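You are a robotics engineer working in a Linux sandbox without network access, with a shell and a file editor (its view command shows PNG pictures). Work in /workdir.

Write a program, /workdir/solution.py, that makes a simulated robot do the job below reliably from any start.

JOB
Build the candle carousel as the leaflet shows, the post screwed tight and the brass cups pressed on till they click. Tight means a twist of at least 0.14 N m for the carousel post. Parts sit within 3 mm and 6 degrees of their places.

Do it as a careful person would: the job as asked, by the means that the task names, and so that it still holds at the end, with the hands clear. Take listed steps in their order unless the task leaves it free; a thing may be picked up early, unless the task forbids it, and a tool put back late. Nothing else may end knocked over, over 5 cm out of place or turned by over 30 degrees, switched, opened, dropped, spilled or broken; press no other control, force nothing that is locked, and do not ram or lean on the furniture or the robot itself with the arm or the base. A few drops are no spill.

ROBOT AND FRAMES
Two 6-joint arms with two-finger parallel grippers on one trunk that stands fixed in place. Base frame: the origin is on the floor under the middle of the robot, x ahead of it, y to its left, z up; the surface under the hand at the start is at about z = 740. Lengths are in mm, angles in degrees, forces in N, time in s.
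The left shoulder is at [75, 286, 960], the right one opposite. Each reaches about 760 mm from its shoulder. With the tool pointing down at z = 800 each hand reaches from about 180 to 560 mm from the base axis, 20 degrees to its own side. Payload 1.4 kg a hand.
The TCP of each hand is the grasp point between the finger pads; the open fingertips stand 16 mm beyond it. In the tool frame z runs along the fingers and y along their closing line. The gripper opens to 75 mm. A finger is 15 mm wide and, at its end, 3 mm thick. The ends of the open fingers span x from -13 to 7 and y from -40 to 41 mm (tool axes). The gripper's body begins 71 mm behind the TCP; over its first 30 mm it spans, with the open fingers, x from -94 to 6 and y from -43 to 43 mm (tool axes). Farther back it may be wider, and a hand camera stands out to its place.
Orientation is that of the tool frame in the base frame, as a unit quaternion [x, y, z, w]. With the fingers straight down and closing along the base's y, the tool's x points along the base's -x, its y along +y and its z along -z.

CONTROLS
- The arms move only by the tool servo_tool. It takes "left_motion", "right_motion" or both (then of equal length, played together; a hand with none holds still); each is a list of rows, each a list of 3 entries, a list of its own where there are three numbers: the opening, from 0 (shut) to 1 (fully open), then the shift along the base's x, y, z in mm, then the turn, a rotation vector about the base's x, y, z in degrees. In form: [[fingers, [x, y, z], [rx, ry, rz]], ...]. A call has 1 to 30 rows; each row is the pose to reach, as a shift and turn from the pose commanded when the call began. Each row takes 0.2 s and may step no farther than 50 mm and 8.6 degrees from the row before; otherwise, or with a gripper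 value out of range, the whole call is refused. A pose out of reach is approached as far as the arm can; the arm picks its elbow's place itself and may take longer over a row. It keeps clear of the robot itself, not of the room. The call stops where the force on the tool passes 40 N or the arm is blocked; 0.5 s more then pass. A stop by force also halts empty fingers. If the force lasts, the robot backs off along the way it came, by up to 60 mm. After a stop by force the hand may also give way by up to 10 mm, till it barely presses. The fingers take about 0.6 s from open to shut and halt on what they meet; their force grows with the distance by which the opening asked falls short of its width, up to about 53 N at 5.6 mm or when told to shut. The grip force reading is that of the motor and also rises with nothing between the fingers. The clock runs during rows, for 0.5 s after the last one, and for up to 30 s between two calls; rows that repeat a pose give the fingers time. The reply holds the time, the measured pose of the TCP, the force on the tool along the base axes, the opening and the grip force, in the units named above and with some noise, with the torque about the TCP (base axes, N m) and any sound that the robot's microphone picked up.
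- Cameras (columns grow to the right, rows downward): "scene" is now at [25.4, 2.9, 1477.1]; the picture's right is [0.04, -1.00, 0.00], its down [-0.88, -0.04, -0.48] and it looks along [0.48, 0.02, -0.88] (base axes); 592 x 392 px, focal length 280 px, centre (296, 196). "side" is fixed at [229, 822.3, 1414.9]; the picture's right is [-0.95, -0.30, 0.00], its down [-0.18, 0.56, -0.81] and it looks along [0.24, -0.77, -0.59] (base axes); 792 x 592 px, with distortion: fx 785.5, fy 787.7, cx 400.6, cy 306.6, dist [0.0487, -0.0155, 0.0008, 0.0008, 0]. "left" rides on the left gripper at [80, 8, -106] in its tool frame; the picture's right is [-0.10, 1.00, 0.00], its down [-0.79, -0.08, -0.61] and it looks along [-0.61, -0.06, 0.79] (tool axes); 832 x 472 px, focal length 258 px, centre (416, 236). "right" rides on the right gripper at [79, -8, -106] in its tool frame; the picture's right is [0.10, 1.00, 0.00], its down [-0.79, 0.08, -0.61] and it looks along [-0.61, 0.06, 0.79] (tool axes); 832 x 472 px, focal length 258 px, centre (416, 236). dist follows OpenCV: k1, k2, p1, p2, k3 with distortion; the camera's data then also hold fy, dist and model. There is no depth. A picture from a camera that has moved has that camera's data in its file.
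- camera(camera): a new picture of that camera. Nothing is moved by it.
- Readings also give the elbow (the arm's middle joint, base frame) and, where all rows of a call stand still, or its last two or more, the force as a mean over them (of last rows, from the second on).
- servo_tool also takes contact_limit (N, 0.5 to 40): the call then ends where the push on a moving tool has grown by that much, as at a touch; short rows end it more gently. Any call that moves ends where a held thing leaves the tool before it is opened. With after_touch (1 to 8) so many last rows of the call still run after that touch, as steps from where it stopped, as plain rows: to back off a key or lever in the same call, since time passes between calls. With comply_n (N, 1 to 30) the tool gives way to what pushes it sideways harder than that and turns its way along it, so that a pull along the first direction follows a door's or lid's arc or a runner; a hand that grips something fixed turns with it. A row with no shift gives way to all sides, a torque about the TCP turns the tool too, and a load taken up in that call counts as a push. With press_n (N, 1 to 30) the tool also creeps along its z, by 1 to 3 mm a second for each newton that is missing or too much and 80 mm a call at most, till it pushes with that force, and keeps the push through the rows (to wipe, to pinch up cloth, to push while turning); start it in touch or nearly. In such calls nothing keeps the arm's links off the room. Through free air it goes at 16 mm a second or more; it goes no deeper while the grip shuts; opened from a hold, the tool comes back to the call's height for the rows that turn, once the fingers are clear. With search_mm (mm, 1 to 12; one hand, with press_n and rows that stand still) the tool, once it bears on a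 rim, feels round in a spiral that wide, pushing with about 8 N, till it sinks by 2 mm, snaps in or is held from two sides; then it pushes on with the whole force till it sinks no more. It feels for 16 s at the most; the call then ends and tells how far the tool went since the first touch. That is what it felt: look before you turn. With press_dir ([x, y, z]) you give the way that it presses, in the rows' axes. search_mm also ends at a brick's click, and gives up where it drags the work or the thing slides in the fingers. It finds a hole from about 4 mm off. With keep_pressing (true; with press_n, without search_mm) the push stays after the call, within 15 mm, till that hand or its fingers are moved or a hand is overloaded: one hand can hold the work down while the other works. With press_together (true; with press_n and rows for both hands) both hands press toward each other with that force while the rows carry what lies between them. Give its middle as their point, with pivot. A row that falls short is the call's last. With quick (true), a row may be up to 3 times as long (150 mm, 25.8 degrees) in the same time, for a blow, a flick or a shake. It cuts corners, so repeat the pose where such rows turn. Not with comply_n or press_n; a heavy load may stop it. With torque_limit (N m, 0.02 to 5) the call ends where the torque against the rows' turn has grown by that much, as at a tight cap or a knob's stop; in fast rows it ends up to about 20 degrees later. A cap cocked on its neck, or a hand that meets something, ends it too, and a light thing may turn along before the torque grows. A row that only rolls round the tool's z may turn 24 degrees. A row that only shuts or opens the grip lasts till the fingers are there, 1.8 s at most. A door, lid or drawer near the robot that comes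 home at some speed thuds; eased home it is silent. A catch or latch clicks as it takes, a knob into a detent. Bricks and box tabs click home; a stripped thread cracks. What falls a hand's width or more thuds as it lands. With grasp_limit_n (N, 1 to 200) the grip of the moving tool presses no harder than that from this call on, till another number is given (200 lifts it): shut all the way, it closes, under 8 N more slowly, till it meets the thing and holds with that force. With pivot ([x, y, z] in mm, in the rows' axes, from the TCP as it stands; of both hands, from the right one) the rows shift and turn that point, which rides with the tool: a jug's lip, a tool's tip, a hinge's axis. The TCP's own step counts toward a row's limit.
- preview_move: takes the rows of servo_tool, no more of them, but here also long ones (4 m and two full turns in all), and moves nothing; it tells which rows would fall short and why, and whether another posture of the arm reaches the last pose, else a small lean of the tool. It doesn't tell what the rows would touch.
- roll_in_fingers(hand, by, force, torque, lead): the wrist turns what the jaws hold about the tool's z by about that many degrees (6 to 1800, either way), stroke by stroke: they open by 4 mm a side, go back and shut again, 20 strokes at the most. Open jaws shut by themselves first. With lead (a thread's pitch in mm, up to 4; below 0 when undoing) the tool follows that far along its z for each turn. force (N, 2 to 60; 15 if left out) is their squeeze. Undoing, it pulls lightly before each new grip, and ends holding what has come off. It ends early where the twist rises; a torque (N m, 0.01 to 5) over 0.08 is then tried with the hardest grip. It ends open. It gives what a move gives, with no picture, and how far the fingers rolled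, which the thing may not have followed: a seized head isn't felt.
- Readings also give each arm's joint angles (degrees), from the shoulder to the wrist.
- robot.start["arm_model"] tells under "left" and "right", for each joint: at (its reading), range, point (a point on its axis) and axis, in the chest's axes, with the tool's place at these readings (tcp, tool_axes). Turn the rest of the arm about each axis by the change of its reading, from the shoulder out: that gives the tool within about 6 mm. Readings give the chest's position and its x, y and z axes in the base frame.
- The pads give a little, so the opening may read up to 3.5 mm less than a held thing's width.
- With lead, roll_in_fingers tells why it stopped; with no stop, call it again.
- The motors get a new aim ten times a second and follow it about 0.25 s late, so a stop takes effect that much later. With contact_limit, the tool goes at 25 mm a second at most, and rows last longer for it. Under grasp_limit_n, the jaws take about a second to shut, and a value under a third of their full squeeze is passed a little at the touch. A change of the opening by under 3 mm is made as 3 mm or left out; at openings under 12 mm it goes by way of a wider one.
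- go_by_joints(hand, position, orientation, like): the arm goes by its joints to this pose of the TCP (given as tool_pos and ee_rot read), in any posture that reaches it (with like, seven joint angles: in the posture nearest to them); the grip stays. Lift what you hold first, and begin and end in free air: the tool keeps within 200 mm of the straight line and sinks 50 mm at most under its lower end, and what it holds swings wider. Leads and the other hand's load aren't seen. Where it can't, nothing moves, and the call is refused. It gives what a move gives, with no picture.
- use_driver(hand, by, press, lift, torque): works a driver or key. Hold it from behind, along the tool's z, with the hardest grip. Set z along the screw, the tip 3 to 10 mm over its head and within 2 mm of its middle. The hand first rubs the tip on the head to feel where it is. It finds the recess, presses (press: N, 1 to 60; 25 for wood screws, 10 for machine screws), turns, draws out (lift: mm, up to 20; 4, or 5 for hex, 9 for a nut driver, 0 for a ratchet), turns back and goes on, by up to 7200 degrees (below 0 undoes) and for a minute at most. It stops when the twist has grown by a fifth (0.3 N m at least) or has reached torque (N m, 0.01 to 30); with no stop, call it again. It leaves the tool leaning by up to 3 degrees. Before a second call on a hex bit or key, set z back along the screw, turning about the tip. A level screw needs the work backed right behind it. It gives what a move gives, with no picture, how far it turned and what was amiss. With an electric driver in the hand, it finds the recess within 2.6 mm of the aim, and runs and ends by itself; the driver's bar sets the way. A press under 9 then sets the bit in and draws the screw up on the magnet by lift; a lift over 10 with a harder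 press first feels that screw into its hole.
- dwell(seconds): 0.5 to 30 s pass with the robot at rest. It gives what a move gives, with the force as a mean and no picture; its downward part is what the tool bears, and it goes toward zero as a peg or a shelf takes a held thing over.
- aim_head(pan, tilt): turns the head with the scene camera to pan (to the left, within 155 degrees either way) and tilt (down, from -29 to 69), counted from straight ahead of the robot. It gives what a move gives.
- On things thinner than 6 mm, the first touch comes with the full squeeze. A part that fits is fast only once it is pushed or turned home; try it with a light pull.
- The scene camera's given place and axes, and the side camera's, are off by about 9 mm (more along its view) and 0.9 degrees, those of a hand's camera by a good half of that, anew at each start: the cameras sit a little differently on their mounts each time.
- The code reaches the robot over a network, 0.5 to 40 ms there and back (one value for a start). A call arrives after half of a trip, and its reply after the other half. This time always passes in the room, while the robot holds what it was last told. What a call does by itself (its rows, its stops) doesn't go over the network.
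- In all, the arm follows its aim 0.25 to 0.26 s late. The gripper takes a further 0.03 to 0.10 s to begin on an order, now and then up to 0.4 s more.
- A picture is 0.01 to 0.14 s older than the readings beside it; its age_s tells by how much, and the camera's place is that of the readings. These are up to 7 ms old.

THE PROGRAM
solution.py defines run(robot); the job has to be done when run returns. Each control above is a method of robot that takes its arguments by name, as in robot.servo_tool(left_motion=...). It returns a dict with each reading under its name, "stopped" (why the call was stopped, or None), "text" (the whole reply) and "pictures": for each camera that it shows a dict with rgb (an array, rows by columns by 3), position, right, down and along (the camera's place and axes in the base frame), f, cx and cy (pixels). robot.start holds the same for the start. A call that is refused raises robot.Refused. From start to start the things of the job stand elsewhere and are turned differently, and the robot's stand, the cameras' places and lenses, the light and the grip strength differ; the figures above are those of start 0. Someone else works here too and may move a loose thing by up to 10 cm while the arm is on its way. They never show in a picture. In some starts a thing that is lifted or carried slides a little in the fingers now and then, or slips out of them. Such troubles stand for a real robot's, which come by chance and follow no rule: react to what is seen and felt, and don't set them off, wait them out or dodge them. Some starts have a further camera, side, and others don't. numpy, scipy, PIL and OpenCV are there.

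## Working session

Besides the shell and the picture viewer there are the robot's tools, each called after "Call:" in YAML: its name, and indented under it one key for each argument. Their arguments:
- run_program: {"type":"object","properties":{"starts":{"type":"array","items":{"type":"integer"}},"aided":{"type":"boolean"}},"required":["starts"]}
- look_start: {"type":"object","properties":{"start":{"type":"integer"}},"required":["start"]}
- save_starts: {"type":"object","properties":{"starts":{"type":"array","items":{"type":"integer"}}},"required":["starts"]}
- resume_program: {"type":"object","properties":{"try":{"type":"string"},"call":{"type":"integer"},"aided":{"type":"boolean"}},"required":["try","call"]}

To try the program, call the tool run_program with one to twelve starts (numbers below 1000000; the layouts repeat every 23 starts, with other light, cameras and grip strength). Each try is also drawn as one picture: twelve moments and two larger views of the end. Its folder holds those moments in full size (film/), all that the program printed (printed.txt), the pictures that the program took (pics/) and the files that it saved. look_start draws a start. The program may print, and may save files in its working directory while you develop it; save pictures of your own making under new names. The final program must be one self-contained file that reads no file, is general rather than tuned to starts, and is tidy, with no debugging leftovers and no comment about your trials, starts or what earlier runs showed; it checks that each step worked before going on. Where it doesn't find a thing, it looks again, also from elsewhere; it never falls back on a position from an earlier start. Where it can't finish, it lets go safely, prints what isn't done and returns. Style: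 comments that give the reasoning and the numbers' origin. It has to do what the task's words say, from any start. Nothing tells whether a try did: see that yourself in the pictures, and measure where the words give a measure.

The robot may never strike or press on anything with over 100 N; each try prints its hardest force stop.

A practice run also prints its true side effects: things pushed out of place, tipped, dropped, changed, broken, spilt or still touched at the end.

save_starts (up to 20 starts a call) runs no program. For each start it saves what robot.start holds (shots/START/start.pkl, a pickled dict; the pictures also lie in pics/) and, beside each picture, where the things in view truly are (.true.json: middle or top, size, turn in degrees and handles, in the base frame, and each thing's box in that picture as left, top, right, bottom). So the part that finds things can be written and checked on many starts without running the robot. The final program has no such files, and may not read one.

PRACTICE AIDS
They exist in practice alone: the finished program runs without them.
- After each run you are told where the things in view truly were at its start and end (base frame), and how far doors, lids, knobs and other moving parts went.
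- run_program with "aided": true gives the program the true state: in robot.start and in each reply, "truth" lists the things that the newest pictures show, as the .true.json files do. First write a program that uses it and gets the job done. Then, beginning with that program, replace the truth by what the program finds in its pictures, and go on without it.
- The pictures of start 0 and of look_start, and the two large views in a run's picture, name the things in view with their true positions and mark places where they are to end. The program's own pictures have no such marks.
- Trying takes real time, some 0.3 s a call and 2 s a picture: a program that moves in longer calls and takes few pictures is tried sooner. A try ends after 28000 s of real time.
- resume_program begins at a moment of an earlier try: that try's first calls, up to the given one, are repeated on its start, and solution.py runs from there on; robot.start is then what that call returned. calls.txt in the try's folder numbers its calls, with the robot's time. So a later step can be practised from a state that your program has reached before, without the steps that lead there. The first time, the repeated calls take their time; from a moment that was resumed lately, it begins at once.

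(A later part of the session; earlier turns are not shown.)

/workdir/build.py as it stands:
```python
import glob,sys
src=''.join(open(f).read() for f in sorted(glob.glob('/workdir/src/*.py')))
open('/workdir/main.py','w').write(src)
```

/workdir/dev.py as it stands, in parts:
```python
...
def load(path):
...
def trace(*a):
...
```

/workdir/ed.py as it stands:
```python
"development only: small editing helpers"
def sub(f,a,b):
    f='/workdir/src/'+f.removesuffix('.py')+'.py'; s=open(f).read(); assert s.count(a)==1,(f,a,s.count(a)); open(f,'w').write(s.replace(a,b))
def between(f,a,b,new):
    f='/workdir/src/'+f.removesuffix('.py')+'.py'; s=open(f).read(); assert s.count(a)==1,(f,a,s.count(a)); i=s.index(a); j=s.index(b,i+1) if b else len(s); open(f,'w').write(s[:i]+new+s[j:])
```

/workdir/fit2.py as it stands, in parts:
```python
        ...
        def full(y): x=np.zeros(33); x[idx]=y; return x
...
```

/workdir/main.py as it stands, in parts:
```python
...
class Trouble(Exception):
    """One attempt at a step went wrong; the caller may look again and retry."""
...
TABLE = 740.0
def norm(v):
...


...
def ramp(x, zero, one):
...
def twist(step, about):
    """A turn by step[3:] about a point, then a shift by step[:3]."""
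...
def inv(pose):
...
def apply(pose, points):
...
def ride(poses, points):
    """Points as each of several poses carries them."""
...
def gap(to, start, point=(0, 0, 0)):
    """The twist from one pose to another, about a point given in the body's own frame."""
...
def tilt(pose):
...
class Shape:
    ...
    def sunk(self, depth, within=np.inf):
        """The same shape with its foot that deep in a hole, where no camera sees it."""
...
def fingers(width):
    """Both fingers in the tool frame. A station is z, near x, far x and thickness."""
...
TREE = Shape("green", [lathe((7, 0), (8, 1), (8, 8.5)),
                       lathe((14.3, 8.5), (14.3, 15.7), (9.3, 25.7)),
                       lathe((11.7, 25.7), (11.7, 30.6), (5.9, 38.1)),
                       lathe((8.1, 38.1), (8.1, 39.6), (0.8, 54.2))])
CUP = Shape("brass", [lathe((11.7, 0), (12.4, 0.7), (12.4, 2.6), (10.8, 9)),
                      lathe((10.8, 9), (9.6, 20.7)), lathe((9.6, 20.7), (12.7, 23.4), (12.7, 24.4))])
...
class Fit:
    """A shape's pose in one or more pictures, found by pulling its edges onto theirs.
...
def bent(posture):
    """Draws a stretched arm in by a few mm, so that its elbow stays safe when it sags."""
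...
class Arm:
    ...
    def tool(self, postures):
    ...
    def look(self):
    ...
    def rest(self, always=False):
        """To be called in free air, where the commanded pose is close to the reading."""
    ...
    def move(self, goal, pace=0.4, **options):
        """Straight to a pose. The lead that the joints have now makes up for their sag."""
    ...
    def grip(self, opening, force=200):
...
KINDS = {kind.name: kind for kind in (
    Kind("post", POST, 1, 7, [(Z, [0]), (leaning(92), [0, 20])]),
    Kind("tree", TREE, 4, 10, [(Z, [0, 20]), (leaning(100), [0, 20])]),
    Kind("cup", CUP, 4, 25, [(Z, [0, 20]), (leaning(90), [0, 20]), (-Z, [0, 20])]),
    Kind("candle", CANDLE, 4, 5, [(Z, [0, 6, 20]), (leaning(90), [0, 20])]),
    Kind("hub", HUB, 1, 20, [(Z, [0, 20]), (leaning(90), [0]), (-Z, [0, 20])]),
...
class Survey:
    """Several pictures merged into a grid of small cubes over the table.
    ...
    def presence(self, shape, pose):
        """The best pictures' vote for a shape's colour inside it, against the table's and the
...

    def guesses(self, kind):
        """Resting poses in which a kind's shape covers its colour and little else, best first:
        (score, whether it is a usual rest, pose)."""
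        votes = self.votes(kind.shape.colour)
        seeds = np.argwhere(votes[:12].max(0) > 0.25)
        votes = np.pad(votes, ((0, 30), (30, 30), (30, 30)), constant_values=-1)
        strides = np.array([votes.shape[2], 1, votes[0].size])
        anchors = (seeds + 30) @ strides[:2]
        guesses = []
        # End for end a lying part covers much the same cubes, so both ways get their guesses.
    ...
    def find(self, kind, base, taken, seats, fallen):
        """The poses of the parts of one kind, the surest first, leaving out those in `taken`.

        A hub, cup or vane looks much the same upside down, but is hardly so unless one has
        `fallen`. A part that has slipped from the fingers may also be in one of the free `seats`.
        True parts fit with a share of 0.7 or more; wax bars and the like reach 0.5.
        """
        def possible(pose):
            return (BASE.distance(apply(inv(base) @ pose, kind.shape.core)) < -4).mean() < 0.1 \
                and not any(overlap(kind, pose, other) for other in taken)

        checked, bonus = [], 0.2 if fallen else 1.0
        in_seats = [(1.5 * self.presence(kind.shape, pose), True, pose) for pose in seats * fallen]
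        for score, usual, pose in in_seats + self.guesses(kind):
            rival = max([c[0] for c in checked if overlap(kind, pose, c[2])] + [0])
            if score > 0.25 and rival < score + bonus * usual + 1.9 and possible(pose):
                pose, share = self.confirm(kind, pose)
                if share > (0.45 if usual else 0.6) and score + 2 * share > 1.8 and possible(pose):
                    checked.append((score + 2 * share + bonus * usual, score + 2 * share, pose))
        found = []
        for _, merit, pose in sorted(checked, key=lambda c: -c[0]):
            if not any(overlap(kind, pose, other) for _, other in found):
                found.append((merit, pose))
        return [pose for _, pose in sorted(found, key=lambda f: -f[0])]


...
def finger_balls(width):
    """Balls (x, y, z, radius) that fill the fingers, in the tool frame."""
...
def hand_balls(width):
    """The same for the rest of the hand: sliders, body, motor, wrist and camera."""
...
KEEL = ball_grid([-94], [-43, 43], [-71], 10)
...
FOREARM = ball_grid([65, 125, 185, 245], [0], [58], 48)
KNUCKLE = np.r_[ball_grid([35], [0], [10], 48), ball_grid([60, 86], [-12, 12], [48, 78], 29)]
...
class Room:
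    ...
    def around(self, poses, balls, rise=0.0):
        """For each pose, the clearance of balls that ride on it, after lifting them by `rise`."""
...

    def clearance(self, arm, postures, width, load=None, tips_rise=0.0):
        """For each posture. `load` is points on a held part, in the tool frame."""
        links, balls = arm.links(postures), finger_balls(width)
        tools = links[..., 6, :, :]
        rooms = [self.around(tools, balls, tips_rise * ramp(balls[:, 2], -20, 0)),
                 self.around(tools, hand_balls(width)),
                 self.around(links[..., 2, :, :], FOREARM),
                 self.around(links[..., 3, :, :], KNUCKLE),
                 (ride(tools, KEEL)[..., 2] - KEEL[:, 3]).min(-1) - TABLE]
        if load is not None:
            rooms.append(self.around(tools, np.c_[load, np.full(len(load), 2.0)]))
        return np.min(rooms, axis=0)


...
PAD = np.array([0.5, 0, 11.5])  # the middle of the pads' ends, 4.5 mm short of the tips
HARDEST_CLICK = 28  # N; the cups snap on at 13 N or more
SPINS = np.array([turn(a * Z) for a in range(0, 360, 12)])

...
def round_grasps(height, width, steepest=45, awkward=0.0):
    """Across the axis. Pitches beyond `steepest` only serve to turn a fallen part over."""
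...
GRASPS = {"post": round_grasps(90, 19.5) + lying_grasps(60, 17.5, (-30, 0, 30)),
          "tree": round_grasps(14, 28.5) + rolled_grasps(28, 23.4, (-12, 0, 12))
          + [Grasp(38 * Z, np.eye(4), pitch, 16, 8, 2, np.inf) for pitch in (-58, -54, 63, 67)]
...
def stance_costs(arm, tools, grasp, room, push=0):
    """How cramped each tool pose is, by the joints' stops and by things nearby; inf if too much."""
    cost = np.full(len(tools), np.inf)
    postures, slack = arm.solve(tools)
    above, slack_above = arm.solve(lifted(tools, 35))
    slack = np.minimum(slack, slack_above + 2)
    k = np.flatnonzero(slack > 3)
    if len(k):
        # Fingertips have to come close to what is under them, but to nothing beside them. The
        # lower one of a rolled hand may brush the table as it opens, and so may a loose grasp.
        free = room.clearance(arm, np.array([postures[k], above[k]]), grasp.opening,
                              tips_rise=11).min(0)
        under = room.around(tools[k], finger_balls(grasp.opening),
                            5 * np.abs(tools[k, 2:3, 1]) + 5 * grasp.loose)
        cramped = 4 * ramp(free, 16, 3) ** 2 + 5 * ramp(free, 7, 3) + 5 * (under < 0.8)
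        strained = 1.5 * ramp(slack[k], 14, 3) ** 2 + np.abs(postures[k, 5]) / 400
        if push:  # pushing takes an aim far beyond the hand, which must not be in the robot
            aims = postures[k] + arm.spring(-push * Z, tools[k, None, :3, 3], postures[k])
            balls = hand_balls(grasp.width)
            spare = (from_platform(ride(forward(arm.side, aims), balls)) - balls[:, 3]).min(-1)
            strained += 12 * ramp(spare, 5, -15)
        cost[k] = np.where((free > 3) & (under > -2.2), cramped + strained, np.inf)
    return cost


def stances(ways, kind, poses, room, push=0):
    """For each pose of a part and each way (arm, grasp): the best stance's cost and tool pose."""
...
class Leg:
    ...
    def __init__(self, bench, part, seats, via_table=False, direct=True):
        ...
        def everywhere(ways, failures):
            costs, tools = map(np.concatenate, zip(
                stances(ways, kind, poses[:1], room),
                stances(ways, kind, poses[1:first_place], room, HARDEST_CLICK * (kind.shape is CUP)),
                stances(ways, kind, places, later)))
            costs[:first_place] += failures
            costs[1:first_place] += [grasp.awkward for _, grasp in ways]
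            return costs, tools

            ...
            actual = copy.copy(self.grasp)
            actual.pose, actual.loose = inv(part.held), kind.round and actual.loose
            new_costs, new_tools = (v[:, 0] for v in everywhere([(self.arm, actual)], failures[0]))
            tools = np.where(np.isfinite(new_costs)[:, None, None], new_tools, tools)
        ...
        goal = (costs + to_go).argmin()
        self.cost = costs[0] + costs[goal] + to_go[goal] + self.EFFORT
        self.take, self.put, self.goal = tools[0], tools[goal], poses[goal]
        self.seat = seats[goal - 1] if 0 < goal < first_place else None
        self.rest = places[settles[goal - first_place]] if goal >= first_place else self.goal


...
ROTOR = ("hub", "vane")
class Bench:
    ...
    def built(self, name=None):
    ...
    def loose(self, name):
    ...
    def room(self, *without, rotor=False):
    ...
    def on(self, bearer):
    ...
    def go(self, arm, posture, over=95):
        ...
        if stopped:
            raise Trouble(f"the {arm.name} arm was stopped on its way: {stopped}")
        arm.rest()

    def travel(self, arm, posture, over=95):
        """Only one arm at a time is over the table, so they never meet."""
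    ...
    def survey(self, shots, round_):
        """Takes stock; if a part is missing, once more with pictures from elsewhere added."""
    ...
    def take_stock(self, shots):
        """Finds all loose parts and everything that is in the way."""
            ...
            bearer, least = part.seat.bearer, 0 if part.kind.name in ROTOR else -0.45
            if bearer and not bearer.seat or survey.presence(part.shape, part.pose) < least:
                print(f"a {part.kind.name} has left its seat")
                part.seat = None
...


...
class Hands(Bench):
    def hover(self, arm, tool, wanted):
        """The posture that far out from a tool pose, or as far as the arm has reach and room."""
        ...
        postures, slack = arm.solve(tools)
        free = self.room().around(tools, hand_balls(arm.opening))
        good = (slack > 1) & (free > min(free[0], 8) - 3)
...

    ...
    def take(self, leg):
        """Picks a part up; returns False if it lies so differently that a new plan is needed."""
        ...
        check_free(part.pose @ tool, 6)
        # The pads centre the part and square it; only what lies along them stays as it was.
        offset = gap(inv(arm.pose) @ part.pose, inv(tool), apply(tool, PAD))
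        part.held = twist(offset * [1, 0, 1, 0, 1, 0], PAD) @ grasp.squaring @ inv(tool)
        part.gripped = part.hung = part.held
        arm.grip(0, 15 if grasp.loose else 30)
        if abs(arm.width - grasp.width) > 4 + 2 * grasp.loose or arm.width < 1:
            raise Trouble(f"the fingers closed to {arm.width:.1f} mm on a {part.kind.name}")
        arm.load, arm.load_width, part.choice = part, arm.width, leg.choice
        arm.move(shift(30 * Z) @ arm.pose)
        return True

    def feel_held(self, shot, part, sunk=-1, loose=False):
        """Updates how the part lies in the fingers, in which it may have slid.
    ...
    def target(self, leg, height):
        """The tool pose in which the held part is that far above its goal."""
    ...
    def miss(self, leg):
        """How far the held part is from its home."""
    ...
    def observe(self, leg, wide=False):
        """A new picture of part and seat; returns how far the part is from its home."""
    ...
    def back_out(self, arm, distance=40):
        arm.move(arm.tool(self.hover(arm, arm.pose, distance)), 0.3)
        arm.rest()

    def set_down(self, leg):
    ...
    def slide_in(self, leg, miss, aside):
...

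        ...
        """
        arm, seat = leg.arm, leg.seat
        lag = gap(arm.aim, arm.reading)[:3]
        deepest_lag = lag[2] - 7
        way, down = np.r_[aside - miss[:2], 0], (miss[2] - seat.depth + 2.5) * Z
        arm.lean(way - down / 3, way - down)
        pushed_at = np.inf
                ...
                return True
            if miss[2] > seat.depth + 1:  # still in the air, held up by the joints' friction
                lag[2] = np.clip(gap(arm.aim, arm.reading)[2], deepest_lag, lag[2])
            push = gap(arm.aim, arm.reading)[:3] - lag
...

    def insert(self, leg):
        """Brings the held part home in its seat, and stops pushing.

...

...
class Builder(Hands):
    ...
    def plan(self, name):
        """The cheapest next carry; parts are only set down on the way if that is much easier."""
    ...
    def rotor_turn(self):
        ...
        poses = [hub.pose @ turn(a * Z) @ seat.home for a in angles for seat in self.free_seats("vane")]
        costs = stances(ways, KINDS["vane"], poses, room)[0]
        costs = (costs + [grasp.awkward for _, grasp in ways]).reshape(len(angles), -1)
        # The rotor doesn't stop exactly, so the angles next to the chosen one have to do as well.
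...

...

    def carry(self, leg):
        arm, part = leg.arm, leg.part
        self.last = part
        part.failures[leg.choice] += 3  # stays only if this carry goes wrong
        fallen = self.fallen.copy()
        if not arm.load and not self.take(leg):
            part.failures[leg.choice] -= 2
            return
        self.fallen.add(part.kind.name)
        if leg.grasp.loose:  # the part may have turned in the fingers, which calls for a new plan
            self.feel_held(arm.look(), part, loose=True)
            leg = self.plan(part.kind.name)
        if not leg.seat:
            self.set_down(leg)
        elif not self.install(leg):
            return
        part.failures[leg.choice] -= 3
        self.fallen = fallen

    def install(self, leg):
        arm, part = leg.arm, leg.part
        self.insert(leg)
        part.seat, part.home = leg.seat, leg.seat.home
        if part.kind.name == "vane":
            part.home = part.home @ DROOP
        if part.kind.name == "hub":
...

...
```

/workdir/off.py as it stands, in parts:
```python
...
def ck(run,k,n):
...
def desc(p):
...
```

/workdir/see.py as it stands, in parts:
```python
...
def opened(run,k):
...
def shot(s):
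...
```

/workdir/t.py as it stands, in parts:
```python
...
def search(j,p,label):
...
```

```bash
cd /workdir && cat > e1.py <<'EOF'
from ed import *
# A
sub('j_handle','''        # The pads centre the part and square it; only what lies along them stays as it was.
        offset = gap(inv(arm.pose) @ part.pose, inv(tool), apply(tool, PAD))
        part.held = twist(offset * [1, 0, 1, 0, 1, 0], PAD) @ grasp.squaring @ inv(tool)
        part.gripped = part.hung = part.held
        arm.grip(0, 15 if grasp.loose else 30)
        if abs(arm.width - grasp.width) > 4 + 2 * grasp.loose or arm.width < 1:
            raise Trouble(f"the fingers closed to {arm.width:.1f} mm on a {part.kind.name}")
''','''        arm.grip(0, 15 if grasp.loose else 30)
        if abs(arm.width - grasp.width) > 4 + 2 * grasp.loose or arm.width < 1:
            raise Trouble(f"the fingers closed to {arm.width:.1f} mm on a {part.kind.name}")
        # The pads centre the part and square it; only what lies along them stays as it was.
        offset = gap(inv(arm.pose) @ part.pose, inv(tool), apply(tool, PAD))
        part.held = twist(offset * [1, 0, 1, 0, 1, 0], PAD) @ grasp.squaring @ inv(tool)
        part.gripped = part.hung = part.held
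''')
sub('h_plan','"tree": round_grasps(14, 28.5)','"tree": round_grasps(14.7, 28.5)')
# B
sub('j_handle','''        arm, seat = leg.arm, leg.seat
        self.travel(arm, bent(self.hover(arm, self.target(leg, 0), seat.depth + 35)))
        self.observe(leg, True)
        farther = seat.bias
''','''        arm, seat = leg.arm, leg.seat
        farther = seat.bias
''')
sub('j_handle','''    def insert(self, leg):
''','''    def approach(self, leg):
        """Brings the held part over its seat; returns whether it still lies in the fingers as
        planned. If it has slid up, the fingertips might land on the base before it is home."""
        arm, part = leg.arm, leg.part
        self.travel(arm, bent(self.hover(arm, self.target(leg, 0), leg.seat.depth + 35)))
        self.observe(leg, True)
        slid = gap(part.held, leg.held, apply(inv(leg.held), PAD))
        return norm(slid[:3]) < 3 and norm(slid[3:]) < 10

    def insert(self, leg):
''')
sub('h_plan','''        self.take, self.put, self.goal = tools[0], tools[goal], poses[goal]
''','''        self.take, self.put, self.goal = tools[0], tools[goal], poses[goal]
        self.held = part.held if held else inv(self.grasp.pose)
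''')
between('k_job','    def carry(self, leg):','    def install(self, leg):','''    def carry(self, leg):
        """One carry. If it goes wrong, that way of holding the part counts as worse from now on."""
        arm, part, blame = leg.arm, leg.part, 3
        self.last, fallen = part, self.fallen.copy()
        try:
            if not arm.load and not self.take(leg):
                blame = 1
                return
            self.fallen.add(part.kind.name)
            if leg.grasp.loose:  # the part may have turned in the fingers
                self.feel_held(arm.look(), part, loose=True)
                leg = self.plan(part.kind.name)
            if leg.seat and not self.approach(leg):
                leg = self.plan(part.kind.name)
                if leg.seat:
                    self.approach(leg)
            if not leg.seat:
                self.set_down(leg)
            elif not self.install(leg):
                return
            blame, self.fallen = 0, fallen
        finally:
            part.failures[leg.choice] += blame

''')
# C
sub('h_plan','''            strained += 12 * ramp(spare, 5, -15)
''','''            strained += 12 * ramp(spare, 5, -15)
            strained += 3 * ramp(postures[k, 2], 56, 36)  # a stretched arm jams parts in seats
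''')
sub('h_plan','''HARDEST_CLICK = 28  # N; the cups snap on at 13 N or more
''','''PUSH = {"cup": 28}  # N; the cups snap on at 13 to 28 N, all other parts slide in with less than 5
''')
sub('h_plan','room, HARDEST_CLICK * (kind.shape is CUP)),','room, PUSH.get(kind.name, 5)),')
sub('k_job','''        costs = stances(ways, KINDS["vane"], poses, room)[0]
''','''        costs = stances(ways, KINDS["vane"], poses, room, push=5)[0]
''')
# D
sub('j_handle','''        deepest_lag = lag[2] - 7
''','''        free_lag = lag[2]
''')
sub('j_handle','''            if miss[2] > seat.depth + 1:  # still in the air, held up by the joints' friction
''','''            deepest_lag = free_lag - (13 if miss[2] > seat.depth + 4 else 7)
            if miss[2] > seat.depth + 1:  # still in the air, held up by the joints' friction
''')
# E
sub('j_handle','''        arm.move(arm.tool(self.hover(arm, arm.pose, distance)), 0.3)
        arm.rest()
''','''        start = arm.pose
        arm.move(arm.tool(self.hover(arm, start, distance)), 0.3)
        if norm(gap(arm.pose, start)[:3]) > 15:
            arm.rest()
''')
sub('i_bench','''            raise Trouble(f"the {arm.name} arm was stopped on its way: {stopped}")
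        arm.rest()
''','''            raise Trouble(f"the {arm.name} arm was stopped on its way: {stopped}")
        arm.rest(always=norm(gap(arm.aim, arm.reading)[:2]) > 10)
''')
EOF
python e1.py && python build.py && python - <<'EOF'
# how large is the xy gap aim-reading at the end of go in normal runs? use checkpoints as proxy
from off import *
import glob
g=[]
for f in sorted(glob.glob('/workdir/runs/04[0-4]_*/ck_*.pkl'))[::2]:
    try: j=dev.load(f)
    except Exception as e: continue
    for a in j.arms: g.append(gap(a.aim,a.reading)[:3])
g=np.array(g); print(len(g),np.percentile(norm(g[:,:2]),[50,90,95,99,100]),np.percentile(g[:,2],[0,1,5,50,95,99,100]))
EOF
```

```text
412 [ 0.   2.8  3.5  4.9 25.5] [-5.  -3.  -1.3  0.   4.8  5.7 27.3]
```

```bash
cd /workdir && cat > e1.py <<'EOF'
from ed import *
between('g_world','    def clearance(self, arm, postures',None,'''    def behind_fingers(self, arm, postures, width):
        """For each posture, the clearance of the arm and of the hand without its fingers."""
        links = arm.links(postures)
        return np.min([self.around(links[..., 6, :, :], hand_balls(width)),
                       self.around(links[..., 2, :, :], FOREARM),
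                       self.around(links[..., 3, :, :], KNUCKLE),
                       (ride(links[..., 6, :, :], KEEL)[..., 2] - KEEL[:, 3]).min(-1) - TABLE],
                      axis=0)

    def clearance(self, arm, postures, width, load=None, tips_rise=0.0):
        """The same with the fingers. `load` is points on a held part, in the tool frame."""
        tools, balls = arm.tool(postures), finger_balls(width)
        rooms = [self.behind_fingers(arm, postures, width),
                 self.around(tools, balls, tips_rise * ramp(balls[:, 2], -20, 0))]
        if load is not None:
            rooms.append(self.around(tools, np.c_[load, np.full(len(load), 2.0)]))
        return np.min(rooms, axis=0)
''')
sub('j_handle','free = self.room().around(tools, hand_balls(arm.opening))','free = self.room().behind_fingers(arm, postures, arm.opening)')
EOF
python e1.py && python build.py && cat see.py; ls runs/044_start44 | head -80; cat runs/044_start44/trace.txt | cut -c1-150 | grep stock
```

```text
"development only: python see.py RUN START n1 n2 .. -> v/a.png with overlays; no numbers lists the shots"
import sys,glob,pickle,os,cv2,numpy as np,main,vw
np.set_printoptions(precision=1,suppress=True,linewidth=190)
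def opened(run,k):
    d=f'/workdir/runs/{int(run):03d}_start{k}'; D=pickle.load(open(d+'/dev.pkl','rb')); F=sorted(glob.glob(d+'/pics/*.png'),key=lambda f:int(os.path.basename(f).split('_')[0]))
    for s,f in zip(D['shots'][::-1],F[::-1]): s['file']=f
    D['by']={s['n']:s for s in D['shots']}; return D
def shot(s):
    S=main.Shot(dict(rgb=np.ascontiguousarray(cv2.imread(s['file'])[...,::-1]),f=s['f'],cx=s['centre'][0]+.5,cy=s['centre'][1]+.5),s['eye']); S.tool=s['tool']; S.width=s['width']; S.hidden=S.mask(main.gripper(S.width),S.tool,2); return S
def draw(S,fits,half=(110,90),z=2,at=None):
    c=np.int32(S.project(main.apply(S.tool,[0,0,12]) if at is None else at)); x0=int(np.clip(c[0]-half[0],0,832-2*half[0])); y0=int(np.clip(c[1]-half[1],0,472-2*half[1]))
    im=cv2.resize(np.ascontiguousarray(S.raw[y0:y0+2*half[1],x0:x0+2*half[0],::-1]),None,fx=z,fy=z,interpolation=cv2.INTER_CUBIC); im=np.uint8(255*(im/255)**.75)
    for shape,pose in fits:
        e=main.find_edges(S,shape,pose,2); uv=S.project(main.apply(pose,e[0]))
        for p,q,w in zip(uv,e[2],e[3]): cv2.circle(im,tuple(np.int32((p-[x0,y0]+.5)*z)),0,(0,255,0) if w>.2 and main.norm(p-q)<1.1 else (255,0,255),-1)
    return im
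if __name__=='__main__':
    o=dict(a.split('=') for a in sys.argv[1:] if '=' in a); A=[a for a in sys.argv[1:] if '=' not in a]; ims=[]; lab=[]
    if len(A)==2:
        for s in opened(*A)['shots']:
            if s['tag']!='pictures': print(s['n'],s['arm'][0],s['tag'],*['%s %.2f/%d %s'%(f['shape'],f['share'],f['count'],main.gap(f['pose'],f['prior'])) for f in s['fits']])
        sys.exit()
    k=A[1]
    for a in A[2:]:
        if ':' in a: k,a=a.split(':')
        s=opened(A[0],k)['by'][int(a)]; last={f['shape']:f for f in s['fits']}; h=int(o.get('h',90))
        ims.append(draw(shot(s),[] if 'raw' in o else [(getattr(main,n),f['pose']) for n,f in last.items() if n!='?'],(min(int(h*1.2),416),min(h,236)),float(o.get('z',2)))); lab.append(f'{k}:{a}')
    vw.montage(ims,int(o.get('c',3)),'v/a.png',lab)
calls.txt
ck_159.pkl
ck_173.pkl
ck_195.pkl
ck_218.pkl
ck_233.pkl
ck_312.pkl
ck_330.pkl
ck_354.pkl
ck_382.pkl
ck_410.pkl
ck_447.pkl
ck_50.pkl
ck_508.pkl
ck_531.pkl
ck_556.pkl
ck_574.pkl
ck_598.pkl
ck_618.pkl
ck_641.pkl
ck_663.pkl
ck_704.pkl
ck_71.pkl
ck_727.pkl
ck_743.pkl
ck_771.pkl
ck_795.pkl
ck_813.pkl
ck_839.pkl
ck_856.pkl
ck_873.pkl
ck_929.pkl
dev.pkl
film
film.png
pics
printed.txt
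solution.py
trace.txt
50 stock [498.7  46.2] po1 tr4 cu4 ca4 hu1 va6 []
929 stock [463.3  46.9] po0 tr0 cu0 ca0 hu0 va0 []
```

```bash
cd /workdir && export OMP_NUM_THREADS=1 OPENBLAS_NUM_THREADS=1 && cat > tl.py <<'EOF'
"development only: free-tilt fit of built parts in the last survey of a run"
from off import *
import see,sys,os,re
def showing(shots,shape,pose):
    s=Survey.__new__(Survey); s.shots=shots; return s.showing(shape,pose)
for d in sys.argv[1:]:
    run,k=re.search(r'(\d+)_start(\d+)',d).groups()
    if not os.path.exists(d+'/dev.pkl'): continue
    D=see.opened(run,k)
    for n in [int(l.split()[0]) for l in open(d+'/trace.txt') if ' stock ' in l][1:]:
        if not os.path.exists(f'{d}/ck_{n}.pkl'): continue
        j=ck(run,k,n); recs=[s for s in D['shots'] if s['n']<=n]; own=[]
        for s in recs[::-1]:
            if s['tag']!='pictures' or len(own)>=14: break
            own.append(s)
        shots=[see.shot(s) for s in own]; out=[]
        for p in j.built('tree')+j.built('candle'):
            S=showing(shots,p.shape,p.pose)[:5]
            if not S: out.append('-'); continue
            nom=Fit(S,p.showing,p.pose,[1,1,1,.5,.5,1],(5,3,2))
            free=Fit(S,p.showing,p.pose,[3,3,3,12,12,1],(10,7,5,3,2))
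            out.append('%s %.2f>%.2f t%.0f z%.0f'%(p.kind.name[0],nom.share,free.share,tilt(free.pose),gap(free.pose,p.pose)[2]))
        print(run,k,n,' | '.join(out),flush=True)
EOF
python tl.py runs/044_start* runs/042_start* runs/041_start* 2>&1 | cut -c1-230
```

```text
044 41 997 t 0.61>0.62 t2 z-0 | t 0.43>0.47 t4 z-0 | t 0.58>0.58 t4 z-2 | t 0.28>0.30 t5 z1 | c 0.58>0.59 t2 z1 | c 0.47>0.57 t3 z2 | c 0.30>0.27 t6 z6 | c 0.57>0.59 t0 z1
044 43 500 t 0.56>0.58 t4 z-1 | t 0.70>0.70 t0 z0 | t 0.78>0.78 t0 z1 | t 0.76>0.77 t1 z0 | c 0.58>0.61 t2 z-0 | c 0.63>0.59 t1 z-2 | c 0.53>0.53 t4 z1 | c 0.56>0.63 t1 z-1
044 43 544 t 0.64>0.66 t2 z-1 | t 0.75>0.73 t1 z-0 | t 0.75>0.77 t1 z0 | t 0.65>0.65 t2 z-0 | c 0.66>0.63 t1 z-2 | c 0.52>0.59 t2 z-2 | c 0.68>0.68 t0 z2 | c 0.77>0.79 t1 z-0
044 43 580 t 0.58>0.59 t6 z0 | t 0.59>0.58 t1 z0 | t 0.70>0.69 t2 z-1 | t 0.62>0.61 t1 z1 | c 0.69>0.70 t0 z-0 | c 0.65>0.68 t1 z-3 | c 0.57>0.58 t1 z-1 | c 0.53>0.50 t1 z-1
044 43 778 t 0.84>0.87 t4 z-1 | t 0.66>0.67 t1 z0 | t 0.67>0.64 t1 z-1 | t 0.80>0.85 t5 z0 | c 0.64>0.71 t1 z-1 | c 0.35>0.33 t1 z-2 | c 0.87>0.88 t1 z0 | c 0.68>0.68 t1 z-1
044 43 876 t 0.65>0.75 t3 z-1 | t 0.14>0.15 t8 z3 | t 0.41>0.45 t5 z1 | t 0.79>0.77 t1 z-2 | c 0.53>0.52 t0 z3 | c 0.35>0.32 t1 z-5 | c 0.75>0.73 t3 z-2 | c 0.61>0.62 t1 z-1
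044 43 910 t 0.77>0.82 t4 z-1 | t 0.56>0.56 t1 z0 | t 0.72>0.72 t2 z-0 | t 0.77>0.78 t1 z0 | c 0.58>0.58 t1 z1 | c 0.62>0.62 t0 z-1 | c 0.88>0.89 t0 z1 | c 0.65>0.66 t0 z-1
044 43 944 t 0.80>0.83 t2 z-0 | t 0.58>0.56 t2 z-1 | t 0.46>0.51 t2 z0 | t 0.79>0.80 t2 z-2 | c 0.67>0.69 t0 z-0 | c 0.42>0.40 t1 z1 | c 0.85>0.86 t1 z-2 | c 0.67>0.66 t1 z-3
044 43 1058 t 0.68>0.69 t2 z-1 | t 0.32>0.37 t6 z-2 | t 0.49>0.54 t4 z-3 | t 0.77>0.74 t2 z-1 | c 0.44>0.50 t1 z-5 | c 0.68>0.68 t1 z-2 | c 0.72>0.73 t2 z0 | c 0.51>0.53 t1 z-0
044 43 1143 t 0.81>0.82 t5 z-2 | t 0.57>0.56 t1 z-0 | t 0.65>0.63 t2 z0 | t 0.66>0.70 t2 z0 | c 0.56>0.58 t2 z1 | c 0.40>0.37 t3 z-1 | c 0.74>0.74 t1 z-1 | c 0.53>0.52 t1 z0
044 43 1226 t 0.66>0.66 t3 z-1 | t 0.56>0.58 t0 z-1 | t 0.69>0.71 t1 z1 | t 0.65>0.71 t3 z0 | c 0.49>0.51 t2 z0 | c 0.34>0.33 t3 z-1 | c 0.60>0.61 t0 z-1 | c 0.53>0.51 t1 z1
044 44 929 t 0.47>0.51 t1 z1 | t 0.42>0.42 t4 z1 | t 0.45>0.44 t1 z-0 | t 0.52>0.79 t24 z1 | c 0.68>0.64 t3 z-2 | c 0.28>0.32 t2 z-2 | c 0.60>0.55 t2 z1 | c 0.59>0.59 t1 z2
044 45 320 t 0.77>0.76 t3 z-1 | t 0.62>0.63 t2 z-2 | t 0.74>0.74 t2 z-1 | t 0.64>0.64 t1 z-1
044 45 416 t 0.67>0.68 t2 z-1 | t 0.81>0.81 t0 z-1 | t 0.73>0.78 t1 z-0 | t 0.52>0.53 t3 z1
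044 45 519 t 0.68>0.72 t4 z-3 | t 0.70>0.72 t3 z-3 | t 0.78>0.80 t3 z-3 | t 0.60>0.64 t2 z-2
044 45 579 t 0.78>0.78 t1 z1 | t 0.83>0.82 t2 z0 | t 0.76>0.76 t0 z1 | t 0.67>0.68 t0 z1
044 45 639 t 0.77>0.78 t1 z-0 | t 0.64>0.65 t0 z-1 | t 0.75>0.74 t2 z-0 | t 0.63>0.64 t1 z-1
044 45 699 t 0.65>0.64 t2 z-1 | t 0.58>0.59 t3 z-1 | t 0.66>0.64 t1 z1 | t 0.64>0.64 t2 z-1
044 45 759 t 0.79>0.82 t1 z1 | t 0.84>0.84 t1 z1 | t 0.76>0.78 t1 z0 | t 0.62>0.62 t1 z1
044 45 819 t 0.71>0.74 t2 z-2 | t 0.67>0.66 t1 z-2 | t 0.76>0.78 t1 z-2 | t 0.68>0.65 t1 z-2
044 45 879 t 0.68>0.68 t3 z-1 | t 0.69>0.71 t2 z-2 | t 0.70>0.67 t1 z-1 | t 0.74>0.74 t1 z-1
044 45 939 t 0.79>0.76 t2 z-1 | t 0.63>0.62 t1 z-2 | t 0.68>0.65 t1 z-1 | t 0.57>0.55 t1 z-1
044 45 999 t 0.65>0.63 t3 z-3 | t 0.69>0.68 t3 z-3 | t 0.73>0.73 t2 z-3 | t 0.71>0.73 t1 z-2
044 45 1059 t 0.72>0.73 t2 z0 | t 0.83>0.82 t1 z1 | t 0.71>0.71 t1 z1 | t 0.58>0.61 t1 z1
044 61 307 t 0.74>0.76 t3 z-1
044 61 543 t 0.59>0.63 t3 z-2 | t 0.71>0.70 t2 z-1 | t 0.71>0.74 t2 z-1 | t 0.74>0.76 t0 z-2
044 61 746 t 0.73>0.74 t0 z-0 | t 0.77>0.78 t2 z0 | t 0.68>0.67 t0 z-0 | t 0.78>0.75 t1 z0 | c 0.60>0.56 t0 z-0 | c 0.79>0.77 t3 z-1 | c 0.46>0.43 t1 z-1 | c 0.55>0.61 t1 z2
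044 61 1131 t 0.62>0.62 t1 z-0 | t 0.37>0.38 t3 z-1 | t 0.77>0.76 t2 z-1 | t 0.43>0.45 t3 z0 | c 0.51>0.49 t1 z-1 | c 0.48>0.51 t3 z-0 | c 0.63>0.67 t2 z-1 | c 0.55>0.50 t2 z-2
044 62 767 t 0.63>0.61 t1 z-1 | t 0.53>0.51 t1 z-1 | t 0.48>0.50 t1 z-0 | t 0.60>0.60 t6 z0 | c 0.70>0.65 t2 z0 | c 0.50>0.56 t0 z-2 | c 0.47>0.45 t1 z0 | c 0.66>0.64 t1 z-2
044 62 958 t 0.73>0.70 t2 z-2 | t 0.42>0.40 t2 z-2 | t 0.58>0.58 t0 z2 | t 0.60>0.58 t3 z-1 | c 0.51>0.51 t1 z3 | c 0.58>0.62 t0 z-2 | c 0.27>0.32 t1 z-3 | c 0.62>0.60 t1 z-2
042 35 967 t 0.68>0.68 t1 z-0 | t 0.43>0.43 t1 z1 | t 0.51>0.54 t2 z2
042 35 1038 t 0.62>0.67 t2 z0 | t 0.64>0.66 t2 z1 | t 0.73>0.72 t1 z-0
042 35 1217 t 0.57>0.53 t4 z0 | t 0.51>0.61 t3 z1 | t 0.75>0.76 t2 z-0 | t 0.81>0.79 t1 z-0
042 35 1330 t 0.78>0.76 t0 z1 | t 0.59>0.58 t0 z2 | t 0.43>0.53 t4 z3 | t 0.64>0.66 t2 z1
042 35 1373 t 0.73>0.73 t0 z0 | t 0.69>0.69 t0 z0 | t 0.84>0.85 t1 z-0 | t 0.72>0.72 t0 z-0
042 35 1582 t 0.60>0.61 t0 z0 | t 0.54>0.54 t2 z1 | t 0.76>0.75 t1 z-1 | t 0.72>0.71 t1 z0 | c 0.68>0.68 t1 z1 | c 0.87>0.92 t1 z-0 | c 0.76>0.79 t1 z-1 | c 0.63>0.66 t0 z0
042 35 1682 t 0.73>0.74 t0 z-1 | t 0.36>0.36 t1 z-0 | t 0.62>0.61 t2 z1 | t 0.82>0.82 t0 z-0 | c 0.42>0.49 t2 z2 | c 0.57>0.64 t2 z-2 | c 0.67>0.64 t1 z1 | c 0.71>0.70 t1 z-2
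042 35 1775 t 0.72>0.72 t1 z-1 | t 0.45>0.47 t1 z-2 | t 0.68>0.73 t2 z0 | t 0.63>0.67 t2 z1 | c 0.42>0.50 t2 z-2 | c 0.63>0.65 t0 z-2 | c 0.60>0.54 t0 z-2 | c 0.51>0.58 t0 z-3
042 35 2029 t 0.34>0.29 t8 z-0 | t 0.40>0.40 t2 z1 | t 0.70>0.66 t1 z-1 | t 0.70>0.72 t1 z1 | c 0.48>0.52 t1 z2 | c 0.62>0.62 t0 z-1 | c 0.66>0.70 t6 z-3 | c 0.52>0.51 t1 z-1
042 35 2060 t 0.55>0.56 t1 z-0 | t 0.67>0.67 t0 z0 | t 0.59>0.63 t1 z2 | t 0.35>0.38 t8 z-3 | c 0.33>0.39 t3 z-1 | c 0.62>0.64 t1 z1 | c 0.36>0.44 t2 z-3 | c 0.55>0.62 t0 z-3
042 35 2185 t 0.56>0.55 t1 z1 | t 0.57>0.57 t1 z1 | t 0.51>0.51 t2 z1 | t 0.54>0.54 t3 z0 | c 0.44>0.52 t6 z2 | c 0.59>0.57 t0 z-0 | c 0.41>0.33 t12 z0 | c 0.44>0.48 t2 z-0
042 35 2272 t 0.57>0.58 t1 z-0 | t 0.26>0.30 t4 z0 | t 0.50>0.50 t1 z-2 | t 0.47>0.48 t2 z-3 | c 0.32>0.38 t3 z2 | c 0.64>0.61 t0 z-1 | c 0.53>0.54 t1 z-0 | c 0.69>0.64 t3 z-4
042 35 2337 t 0.39>0.38 t1 z-1 | t 0.46>0.45 t2 z0 | t 0.67>0.67 t1 z-1 | t 0.63>0.61 t2 z1 | c 0.54>0.55 t1 z1 | c 0.60>0.63 t1 z-0 | c 0.65>0.74 t1 z-5 | c 0.23>0.23 t2 z2
042 35 2420 t 0.59>0.59 t1 z-0 | t 0.51>0.53 t0 z0 | t 0.59>0.60 t4 z3 | t 0.48>0.49 t1 z1 | c 0.43>0.43 t2 z-1 | c 0.62>0.64 t2 z-2 | c 0.48>0.45 t2 z-2 | c 0.47>0.55 t1 z-3
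042 35 2480 t 0.55>0.55 t1 z0 | t 0.18>0.19 t4 z-0 | t 0.49>0.49 t2 z-2 | t 0.58>0.61 t2 z-3 | c 0.22>0.33 t6 z1 | c 0.46>0.62 t3 z-3 | c 0.43>0.61 t1 z1 | c 0.64>0.67 t1 z-3
042 35 2540 t 0.52>0.53 t1 z1 | t 0.38>0.42 t1 z3 | t 0.59>0.62 t3 z3 | t 0.64>0.63 t3 z2 | c 0.42>0.42 t1 z-1 | c 0.50>0.49 t2 z1 | c 0.48>0.46 t2 z-1 | c 0.58>0.62 t1 z0
042 35 2600 t 0.64>0.64 t1 z0 | t 0.49>0.49 t0 z0 | t 0.52>0.49 t1 z-2 | t 0.54>0.58 t2 z-1 | c 0.35>0.37 t0 z-2 | c 0.72>0.72 t0 z2 | c 0.46>0.48 t0 z-2 | c 0.67>0.67 t2 z-3
041 35 728 t 0.53>0.54 t0 z1 | t 0.56>0.58 t0 z2 | t 0.67>0.68 t3 z0 | t 0.76>0.76 t2 z-0
```

```bash
cd /workdir && export OMP_NUM_THREADS=1 OPENBLAS_NUM_THREADS=1 && cat > e1.py <<'EOF'
from ed import *
sub('f_parts','''    def guesses(self, kind):
''','''    def askew(self, shape, pose):
        """The pose of a tree that has been knocked askew in its shallow hole; else `pose` itself.
        Upright ones seem to lean by 8 degrees at the most."""
        shots = self.showing(shape, pose)[:5]
        if shape is not TREE or not shots:
            return pose
        fit = Fit(shots, TREE.sunk(5), pose, [3, 3, 3, 12, 12, 1], (10, 7, 5, 3, 2))
        return fit.pose if tilt(fit.pose) > 12 and fit.share > 0.6 else pose

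    def guesses(self, kind):
''')
sub('f_parts','''        in_seats = [(1.5 * self.presence(kind.shape, pose), True, pose) for pose in seats * fallen]
''','''        seats = [self.askew(kind.shape, pose) for pose in seats * fallen]
        in_seats = [(1.5 * self.presence(kind.shape, pose), True, pose) for pose in seats]
''')
sub('i_bench','''            if bearer and not bearer.seat or survey.presence(part.shape, part.pose) < least:
''','''            if (bearer and not bearer.seat or survey.presence(part.shape, part.pose) < least
                    or survey.askew(part.shape, part.pose) is not part.pose):
''')
EOF
python e1.py && python build.py && python - <<'EOF'
from off import *
import see
D=see.opened(44,44); j=ck(44,44,929); own=[]
for s in [s for s in D['shots'] if s['n']<=929][::-1]:
    if s['tag']!='pictures' or len(own)>=14: break
    own.append(s)
shots=[see.shot(s) for s in own]; j.take_stock(shots)
for p in j.loose('tree'): print(desc(p.pose),tilt(p.pose))
j.parts=[p for p in j.parts if p.kind.name not in ROTOR]
l=j.plan('tree'); print(l.arm.name,l.choice,l.cost,l.seat)
EOF
(python vp.py 0 1 2 3 4 5 6 7 8 9 10 11 > o1.txt 2>&1 &) ; (python vp.py 12 13 14 15 16 17 18 19 20 21 22 > o2.txt 2>&1 &) ; sleep 5; cut -c1-330 runs/044_start43/trace.txt | tail -32
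```

```text
a tree has left its seat
(425,83,756) yaw 1 up [ 0.4 -0.1  0.9] 24.796980901122467
right 85 11.632654254914065 None
544 hub l 2 =6.6 2s 0.5,3.0,50.0' TROUBLE the post is not where it was
580 stock [402.8 -44.7] po0 tr0 cu0 ca0 hu1 va6 []
580 hub l 2 >6.6 2s
588 hub r 2 =4.1 0s w55.4 -1.6,2.8,53.2' -0.7,1.8,28.3' [ -0.6,-1.7,16.6 -0.7,-1.0,15.2 -0.3,-0.8,11.2 -1.2,0.8,11.4' ] -1.2,0.8,11.4 -0.5,-1.1,5.9 -0.2,-1.2,1.2 -0.2,-1.2,1.2 P2 0 -0.2,-1.2,1.2 chk [-0.3  0.6 -0.1] 0.92
611 vane l 22 >7.6 13s w11.2
628 vane l 4 =3.9 6s w9.0 2.9,0.8,44.9' -1.4,-1.7,17.8' [ -0.6,0.5,11.4 -1.8,-0.7,11.8' -1.0,-0.4,11.1 -1.2,-0.4,11.6' 0.2,0.1,10.8 0.1,0.3,11.3' 0.3,0.8,11.8 -0.1,0.7,11.3' 0.2,0.8,11.3 0.1,0.6,11.2' -0.9,0.9,12.1 -1.0,1.7,12.6' -0.9,2.0,12.6 -0.6,1.4,12.3' 0.5,1.6,11.3 -0.0,0.8,11.5' -0.3,-0.3,10.8 ] -0.3,-0.3,10.8 -0.6,-0.7,1
673 vane r 15 >5.2 24s w11.2
690 vane r 3 =2.5 1s w9.2 2.2,0.5,45.9' -1.8,0.7,16.3' [ -1.2,-2.2,10.8 0.5,-2.3,12.9' 1.2,-1.8,12.1 0.8,-2.4,13.1' 0.5,-2.6,12.3 0.5,-2.0,12.9' 0.0,-1.8,12.0 0.5,-1.9,12.7' 1.0,-2.1,13.2 0.6,-2.4,13.3' -0.2,-1.8,15.6 0.3,-2.2,13.5' 1.8,-1.1,15.2 1.6,-0.7,15.1' 0.8,-0.7,15.1 0.8,-0.1,15.0' -0.9,-2.0,14.7 ] -0.9,-2.0,14.7 -1.1,-3
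734 vane l 5 =6.7 29s w9.0 TROUBLE the base is not where it was
778 stock [402.7 -44.4] po0 tr0 cu0 ca0 hu0 va4 []
778 vane l 5 >8.5 10s
786 vane r 5 =6.6 12s w9.0 -1.4,0.8,41.0' 0.8,0.2,25.7' [ -0.5,-1.8,12.1 -1.8,-1.6,12.9' -1.5,-1.5,13.5 -1.4,-1.3,13.8' -0.4,0.1,13.9 0.2,-0.4,14.0' 0.0,-0.2,13.3 0.2,-0.5,14.0' -0.1,0.0,13.4 0.3,-0.7,14.1' -1.9,-1.8,11.3 -1.9,-1.6,13.3' -0.8,-1.4,14.9 -1.3,-0.6,14.1' -1.8,-0.7,12.9 -1.9,-0.9,13.3' 0.4,0.1,14.1 ] 0.4,0.1,14.1 0.
834 vane l 5 =6.7 19s w9.0 TROUBLE the base is not where it was
876 stock [402.2 -44. ] po0 tr0 cu0 ca0 hu0 va3 []
876 vane l 5 =9.3 8s TROUBLE the base is not where it was
910 stock [402.6 -45. ] po0 tr0 cu0 ca0 hu0 va3 []
910 vane l 5 =12.2 7s TROUBLE the base is not where it was
944 stock [402.2 -44.8] po0 tr0 cu0 ca0 hu0 va3 []
944 vane l 5 >13.9 6s
952 vane l 9 =11.4 11s w9.2 3.9,0.1,44.6' -0.5,0.1,18.2' [ 0.3,1.5,11.6 -0.4,0.7,11.8' -1.3,0.1,9.3 -0.7,0.8,9.1' -0.5,0.9,3.2 -0.5,0.9,3.5' ] -0.5,0.9,3.5 -0.3,1.5,-0.2 -0.3,1.5,-0.2 P1 0 -0.3,1.5,-0.2 chk [-0.1 -0.2 -0.3] 0.92
978 vane r 155 >12.9 11s w11.4
997 vane l 16 >9.9 12s w11.0
1015 vane l 5 =6.6 9s w9.0 TROUBLE the base is not where it was
1058 stock [401.  -45.1] po0 tr0 cu0 ca0 hu0 va2 []
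1058 vane l 5 >6.3 4s
1066 vane l 4 =4.0 0s w9.2 2.2,2.8,47.0' 0.3,-0.6,14.7' [ -0.4,0.7,11.4 0.0,0.9,11.9' 0.2,0.8,11.3 0.0,0.8,12.0' 0.2,0.9,12.2 -0.2,0.8,12.3' -0.1,1.0,11.7 0.4,1.3,11.5' 1.0,1.4,12.1 -0.2,0.6,12.7' -0.4,0.8,11.7 0.5,1.3,11.6' 0.2,1.3,10.7 0.8,1.4,10.8' 1.0,1.6,10.8 0.7,1.5,10.8' -0.5,0.9,10.1 ] -0.5,0.9,10.1 -0.7,1.9,12.1 -0.8,0.
1110 TROUBLE the base is not where it was
1143 stock [402.5 -44.7] po0 tr0 cu0 ca0 hu0 va1 []
1143 turn -130 True got -126
1154 vane r 17 >6.1 11s w11.0
1172 vane r 3 =2.6 0s w9.0 0.4,1.7,43.2' -1.1,1.3,21.5' [ 0.5,-2.1,10.4 -0.1,-1.2,11.3' 0.4,-1.5,8.1 -0.1,-0.4,7.5' 0.0,-1.0,1.8 0.2,-0.1,2.0' ] 0.2,-0.1,2.0 0.2,-0.1,2.0 0.2,-0.1,2.0 chk [0.7 0.2 0.4] 0.96
1226 stock [402.5 -44.9] po0 tr0 cu0 ca0 hu0 va0 []
```

```bash
cd /workdir && export OMP_NUM_THREADS=1 OPENBLAS_NUM_THREADS=1 && python see.py 44 43 | awk '$1>=455 && $1<=552 || $1>=734 && $1<=750 || $1>=834 && $1<=915 || $1>=1110 && $1<1116' | cut -c1-260; cut -c1-200 runs/044_start43/trace.txt | grep -n "^4[3-9]\|^5[0-4]"
```

```text
458 r install BASE 0.86/901 [-0.3  0.5  0.1  0.   0.   0.1] CUP 0.87/123 [-0.4 -0.8 -0.3  0.   0.2  0. ] CANDLE 0.86/64 [-0.  -0.  -0.2 -0.2  0.1  0. ]
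461 l as_planned HUB 0.98/121 [ 1.8 -0.5 -1.8  0.  -0.1  0.5]
464 l as_planned HUB 1.00/144 [ 0.5 -0.1 -0.2  0.1  0.   0.7]
503 l as_planned HUB 0.84/98 [ 0.8  0.4 -1.7 -0.1 -0.  -0.5] HUB 0.82/98 [-2.3  0.5 -1.6 -0.  -0.   0.4]
506 l as_planned HUB 0.94/141 [-0.2  0.1  1.1  0.1  0.1  0.5]
511 l observe HUB 0.88/108 [ 0.4  1.1 -2.3  1.1 -0.2  0. ] BASE 0.96/377 [-2.6 -1.   1.2  0.   0.1 -0.1] BASE 0.96/376 [-2.6 -1.   1.2  0.   0.1 -0.1] POST 0.65/15 [-0.1 -0.   0.  -0.   0.   0. ]
513 l observe HUB 0.97/108 [ 0.4  1.  -2.2  1.1 -0.5  0. ] BASE 0.96/354 [ 0.6  0.2 -0.1 -0.  -0.   0. ] POST 0.00/0 [ 0.  0.  0. -0. -0. -0.]
547 l observe HUB 0.93/110 [ 0.3  0.5 -6.2  1.5 -0.6 -0. ] BASE 0.98/356 [-1.8 -0.6  1.1  0.1  0.1 -0.2] BASE 0.98/356 [-1.8 -0.6  1.1  0.2  0.1 -0.2] POST 0.50/10 [-0.2  0.1 -0.   0.   0.1 -0. ]
549 l observe HUB 0.97/110 [ 0.2  0.5 -6.2  1.6 -0.7  0.1] BASE 0.98/350 [0.3 0.4 0.8 0.  0.  0.1] POST 0.00/0 [ 0.  0.  0.  0. -0.  0.]
734 r install BASE 0.89/197 [ 0.4 -1.1  0.1  0.   0.1 -0.1] SLOTTED_HUB 0.95/290 [-0.6  1.2  0.5 -1.4  2.8 -0.7] SLOTTED_HUB 0.95/290 [-0.6  1.2  0.5 -1.3  2.8  5.3] VANE 0.99/77 [ 0.1  0.   0.9  0.1 -0.1 -0.5]
737 l as_planned VANE 0.87/120 [-1.6 -0.2 -0.5 -1.2 -0.5 -0.4] VANE 0.85/119 [-1.6 -3.  -0.3 -1.4 -0.6 -0.4] VANE 0.37/126 [ 2.7 -2.8  1.6 -2.4  1.1  4.1] VANE 0.68/111 [-1.4  5.7 -8.6 11.9 17.  -3.3]
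740 l as_planned VANE 0.74/81 [ 0.6  1.8  0.3 -0.  -0.4  0.3]
747 l observe VANE 0.71/41 [-0.2 -0.2  0.2 -0.5  0.2 -0. ] BASE 0.20/5 [-1.3  0.5  0.2  0.   0.  -0.1] BASE 0.25/6 [-2.5 -0.4 -0.3 -0.   0.1 -0.5]
834 r install BASE 0.94/131 [ 0.4 -0.1  0.1  0.1 -0.1 -0.3] SLOTTED_HUB 0.83/282 [ 1.2  1.   0.7 -1.8  3.1  0.4] SLOTTED_HUB 0.66/284 [ 0.1 -0.3  1.9 -2.4  3.4  9.5] VANE 0.82/60 [ 0.1  0.1  0.8 -0.3  1.1 -0.2]
837 l as_planned VANE 0.84/116 [-0.2 -0.7 -0.9  1.1  6.2  0.6] VANE 0.83/115 [-0.2 -1.  -1.   1.1  6.3  0.6] VANE 0.42/126 [-1.5 -2.8 -2.7 -3.4  1.8  1.2] VANE 0.75/111 [  3.   -2.6  -9.3 -13.  -21.1  -3.5]
840 l as_planned VANE 0.72/86 [-0.3 -0.6 -0.7 -0.3  1.2  0.1]
845 l observe VANE 0.72/39 [-0.1 -0.  -0.3 -0.5  0.3  0. ] BASE 0.05/2 [-0.5  1.1 -0.8  0.   0.  -0. ] BASE 0.15/3 [-4.   0.3  0.2  0.   0.   0.1]
879 l observe VANE 0.74/39 [-0.1  0.  -0.3 -0.5  0.2  0. ] BASE 0.10/3 [-0.3  0.6 -0.4  0.   0.   0. ] BASE 0.10/2 [-3.7 -0.1  0.3 -0.   0.  -0. ]
913 l observe VANE 0.62/39 [-0.1 -0.  -0.3 -0.4  0.1  0. ] VANE 0.59/39 [-0.   0.3 -0.1 -0.4  0.2  0. ] VANE 0.59/39 [-0.   0.3 -0.1 -0.4  0.2  0. ] BASE 0.10/3 [-0.6  1.2 -0.9  0.   0.   0. ] BASE 0.15/4 [-4.2  0.5  0.2  0.   0.   0.2]
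1110 l install BASE 0.92/132 [-0.5  0.2 -1.3  0.1  0.  -0.1] SLOTTED_HUB 0.92/449 [ 0.3  1.2  1.7 -0.   0.1  0.8] SLOTTED_HUB 0.92/449 [ 0.3  1.2  1.7 -0.   0.1  0.8] VANE 0.85/66 [ 0.3 -0.1  0.8 -0.3 -0.5  0. ]
1112 l turn_rotor BASE 0.35/8 [ 2.5 -1.3  1.8 -0.  -0.1  0. ] BASE 0.35/9 [ 3.2 -1.3  1.  -0.  -0.   0. ]
1:50 stock [401.8 -45.1] po1 tr4 cu4 ca4 hu1 va6 []
2:50 post r 6 =4.5 2s w18.0 4.4,1.5,41.9' -2.7,-0.7,15.5' [ 1.0,0.2,7.2 0.4,0.1,5.7 -0.6,-0.6,3.6 -2.0,-0.5,4.9' -1.8,-0.8,3.7 -1.6,-0.4,3.8 -0.4,-0.3,3.4 -1.3,0.0,4.2' 0.4,0.5,-0.6 0.2,0.9,-0.6' ] 0.2,
15:435 candle r 5 =2.2 2s w12.8 1.1,3.0,47.5' -1.3,-0.2,20.1' [ 0.5,1.1,10.3 1.3,0.9,8.5 1.5,1.4,4.0 1.0,2.2,4.0' ] 1.0,2.2,4.0 0.5,1.8,-1.0 0.5,1.8,-1.0 P1 0 0.5,1.8,-1.0 chk [-0.2 -0.2  0.1] 0.86
16:458 hub l 5 =2.4 0s w55.0 TROUBLE a hub slipped out of the left hand
17:500 stock [402.8 -44.8] po0 tr0 cu0 ca0 hu1 va6 []
18:500 hub l 2 =4.1 0s w55.0 3.6,3.6,49.4' TROUBLE the post is not where it was
19:544 stock [402.2 -45.1] po0 tr0 cu0 ca0 hu1 va6 []
20:544 hub l 2 =6.6 2s 0.5,3.0,50.0' TROUBLE the post is not where it was
```

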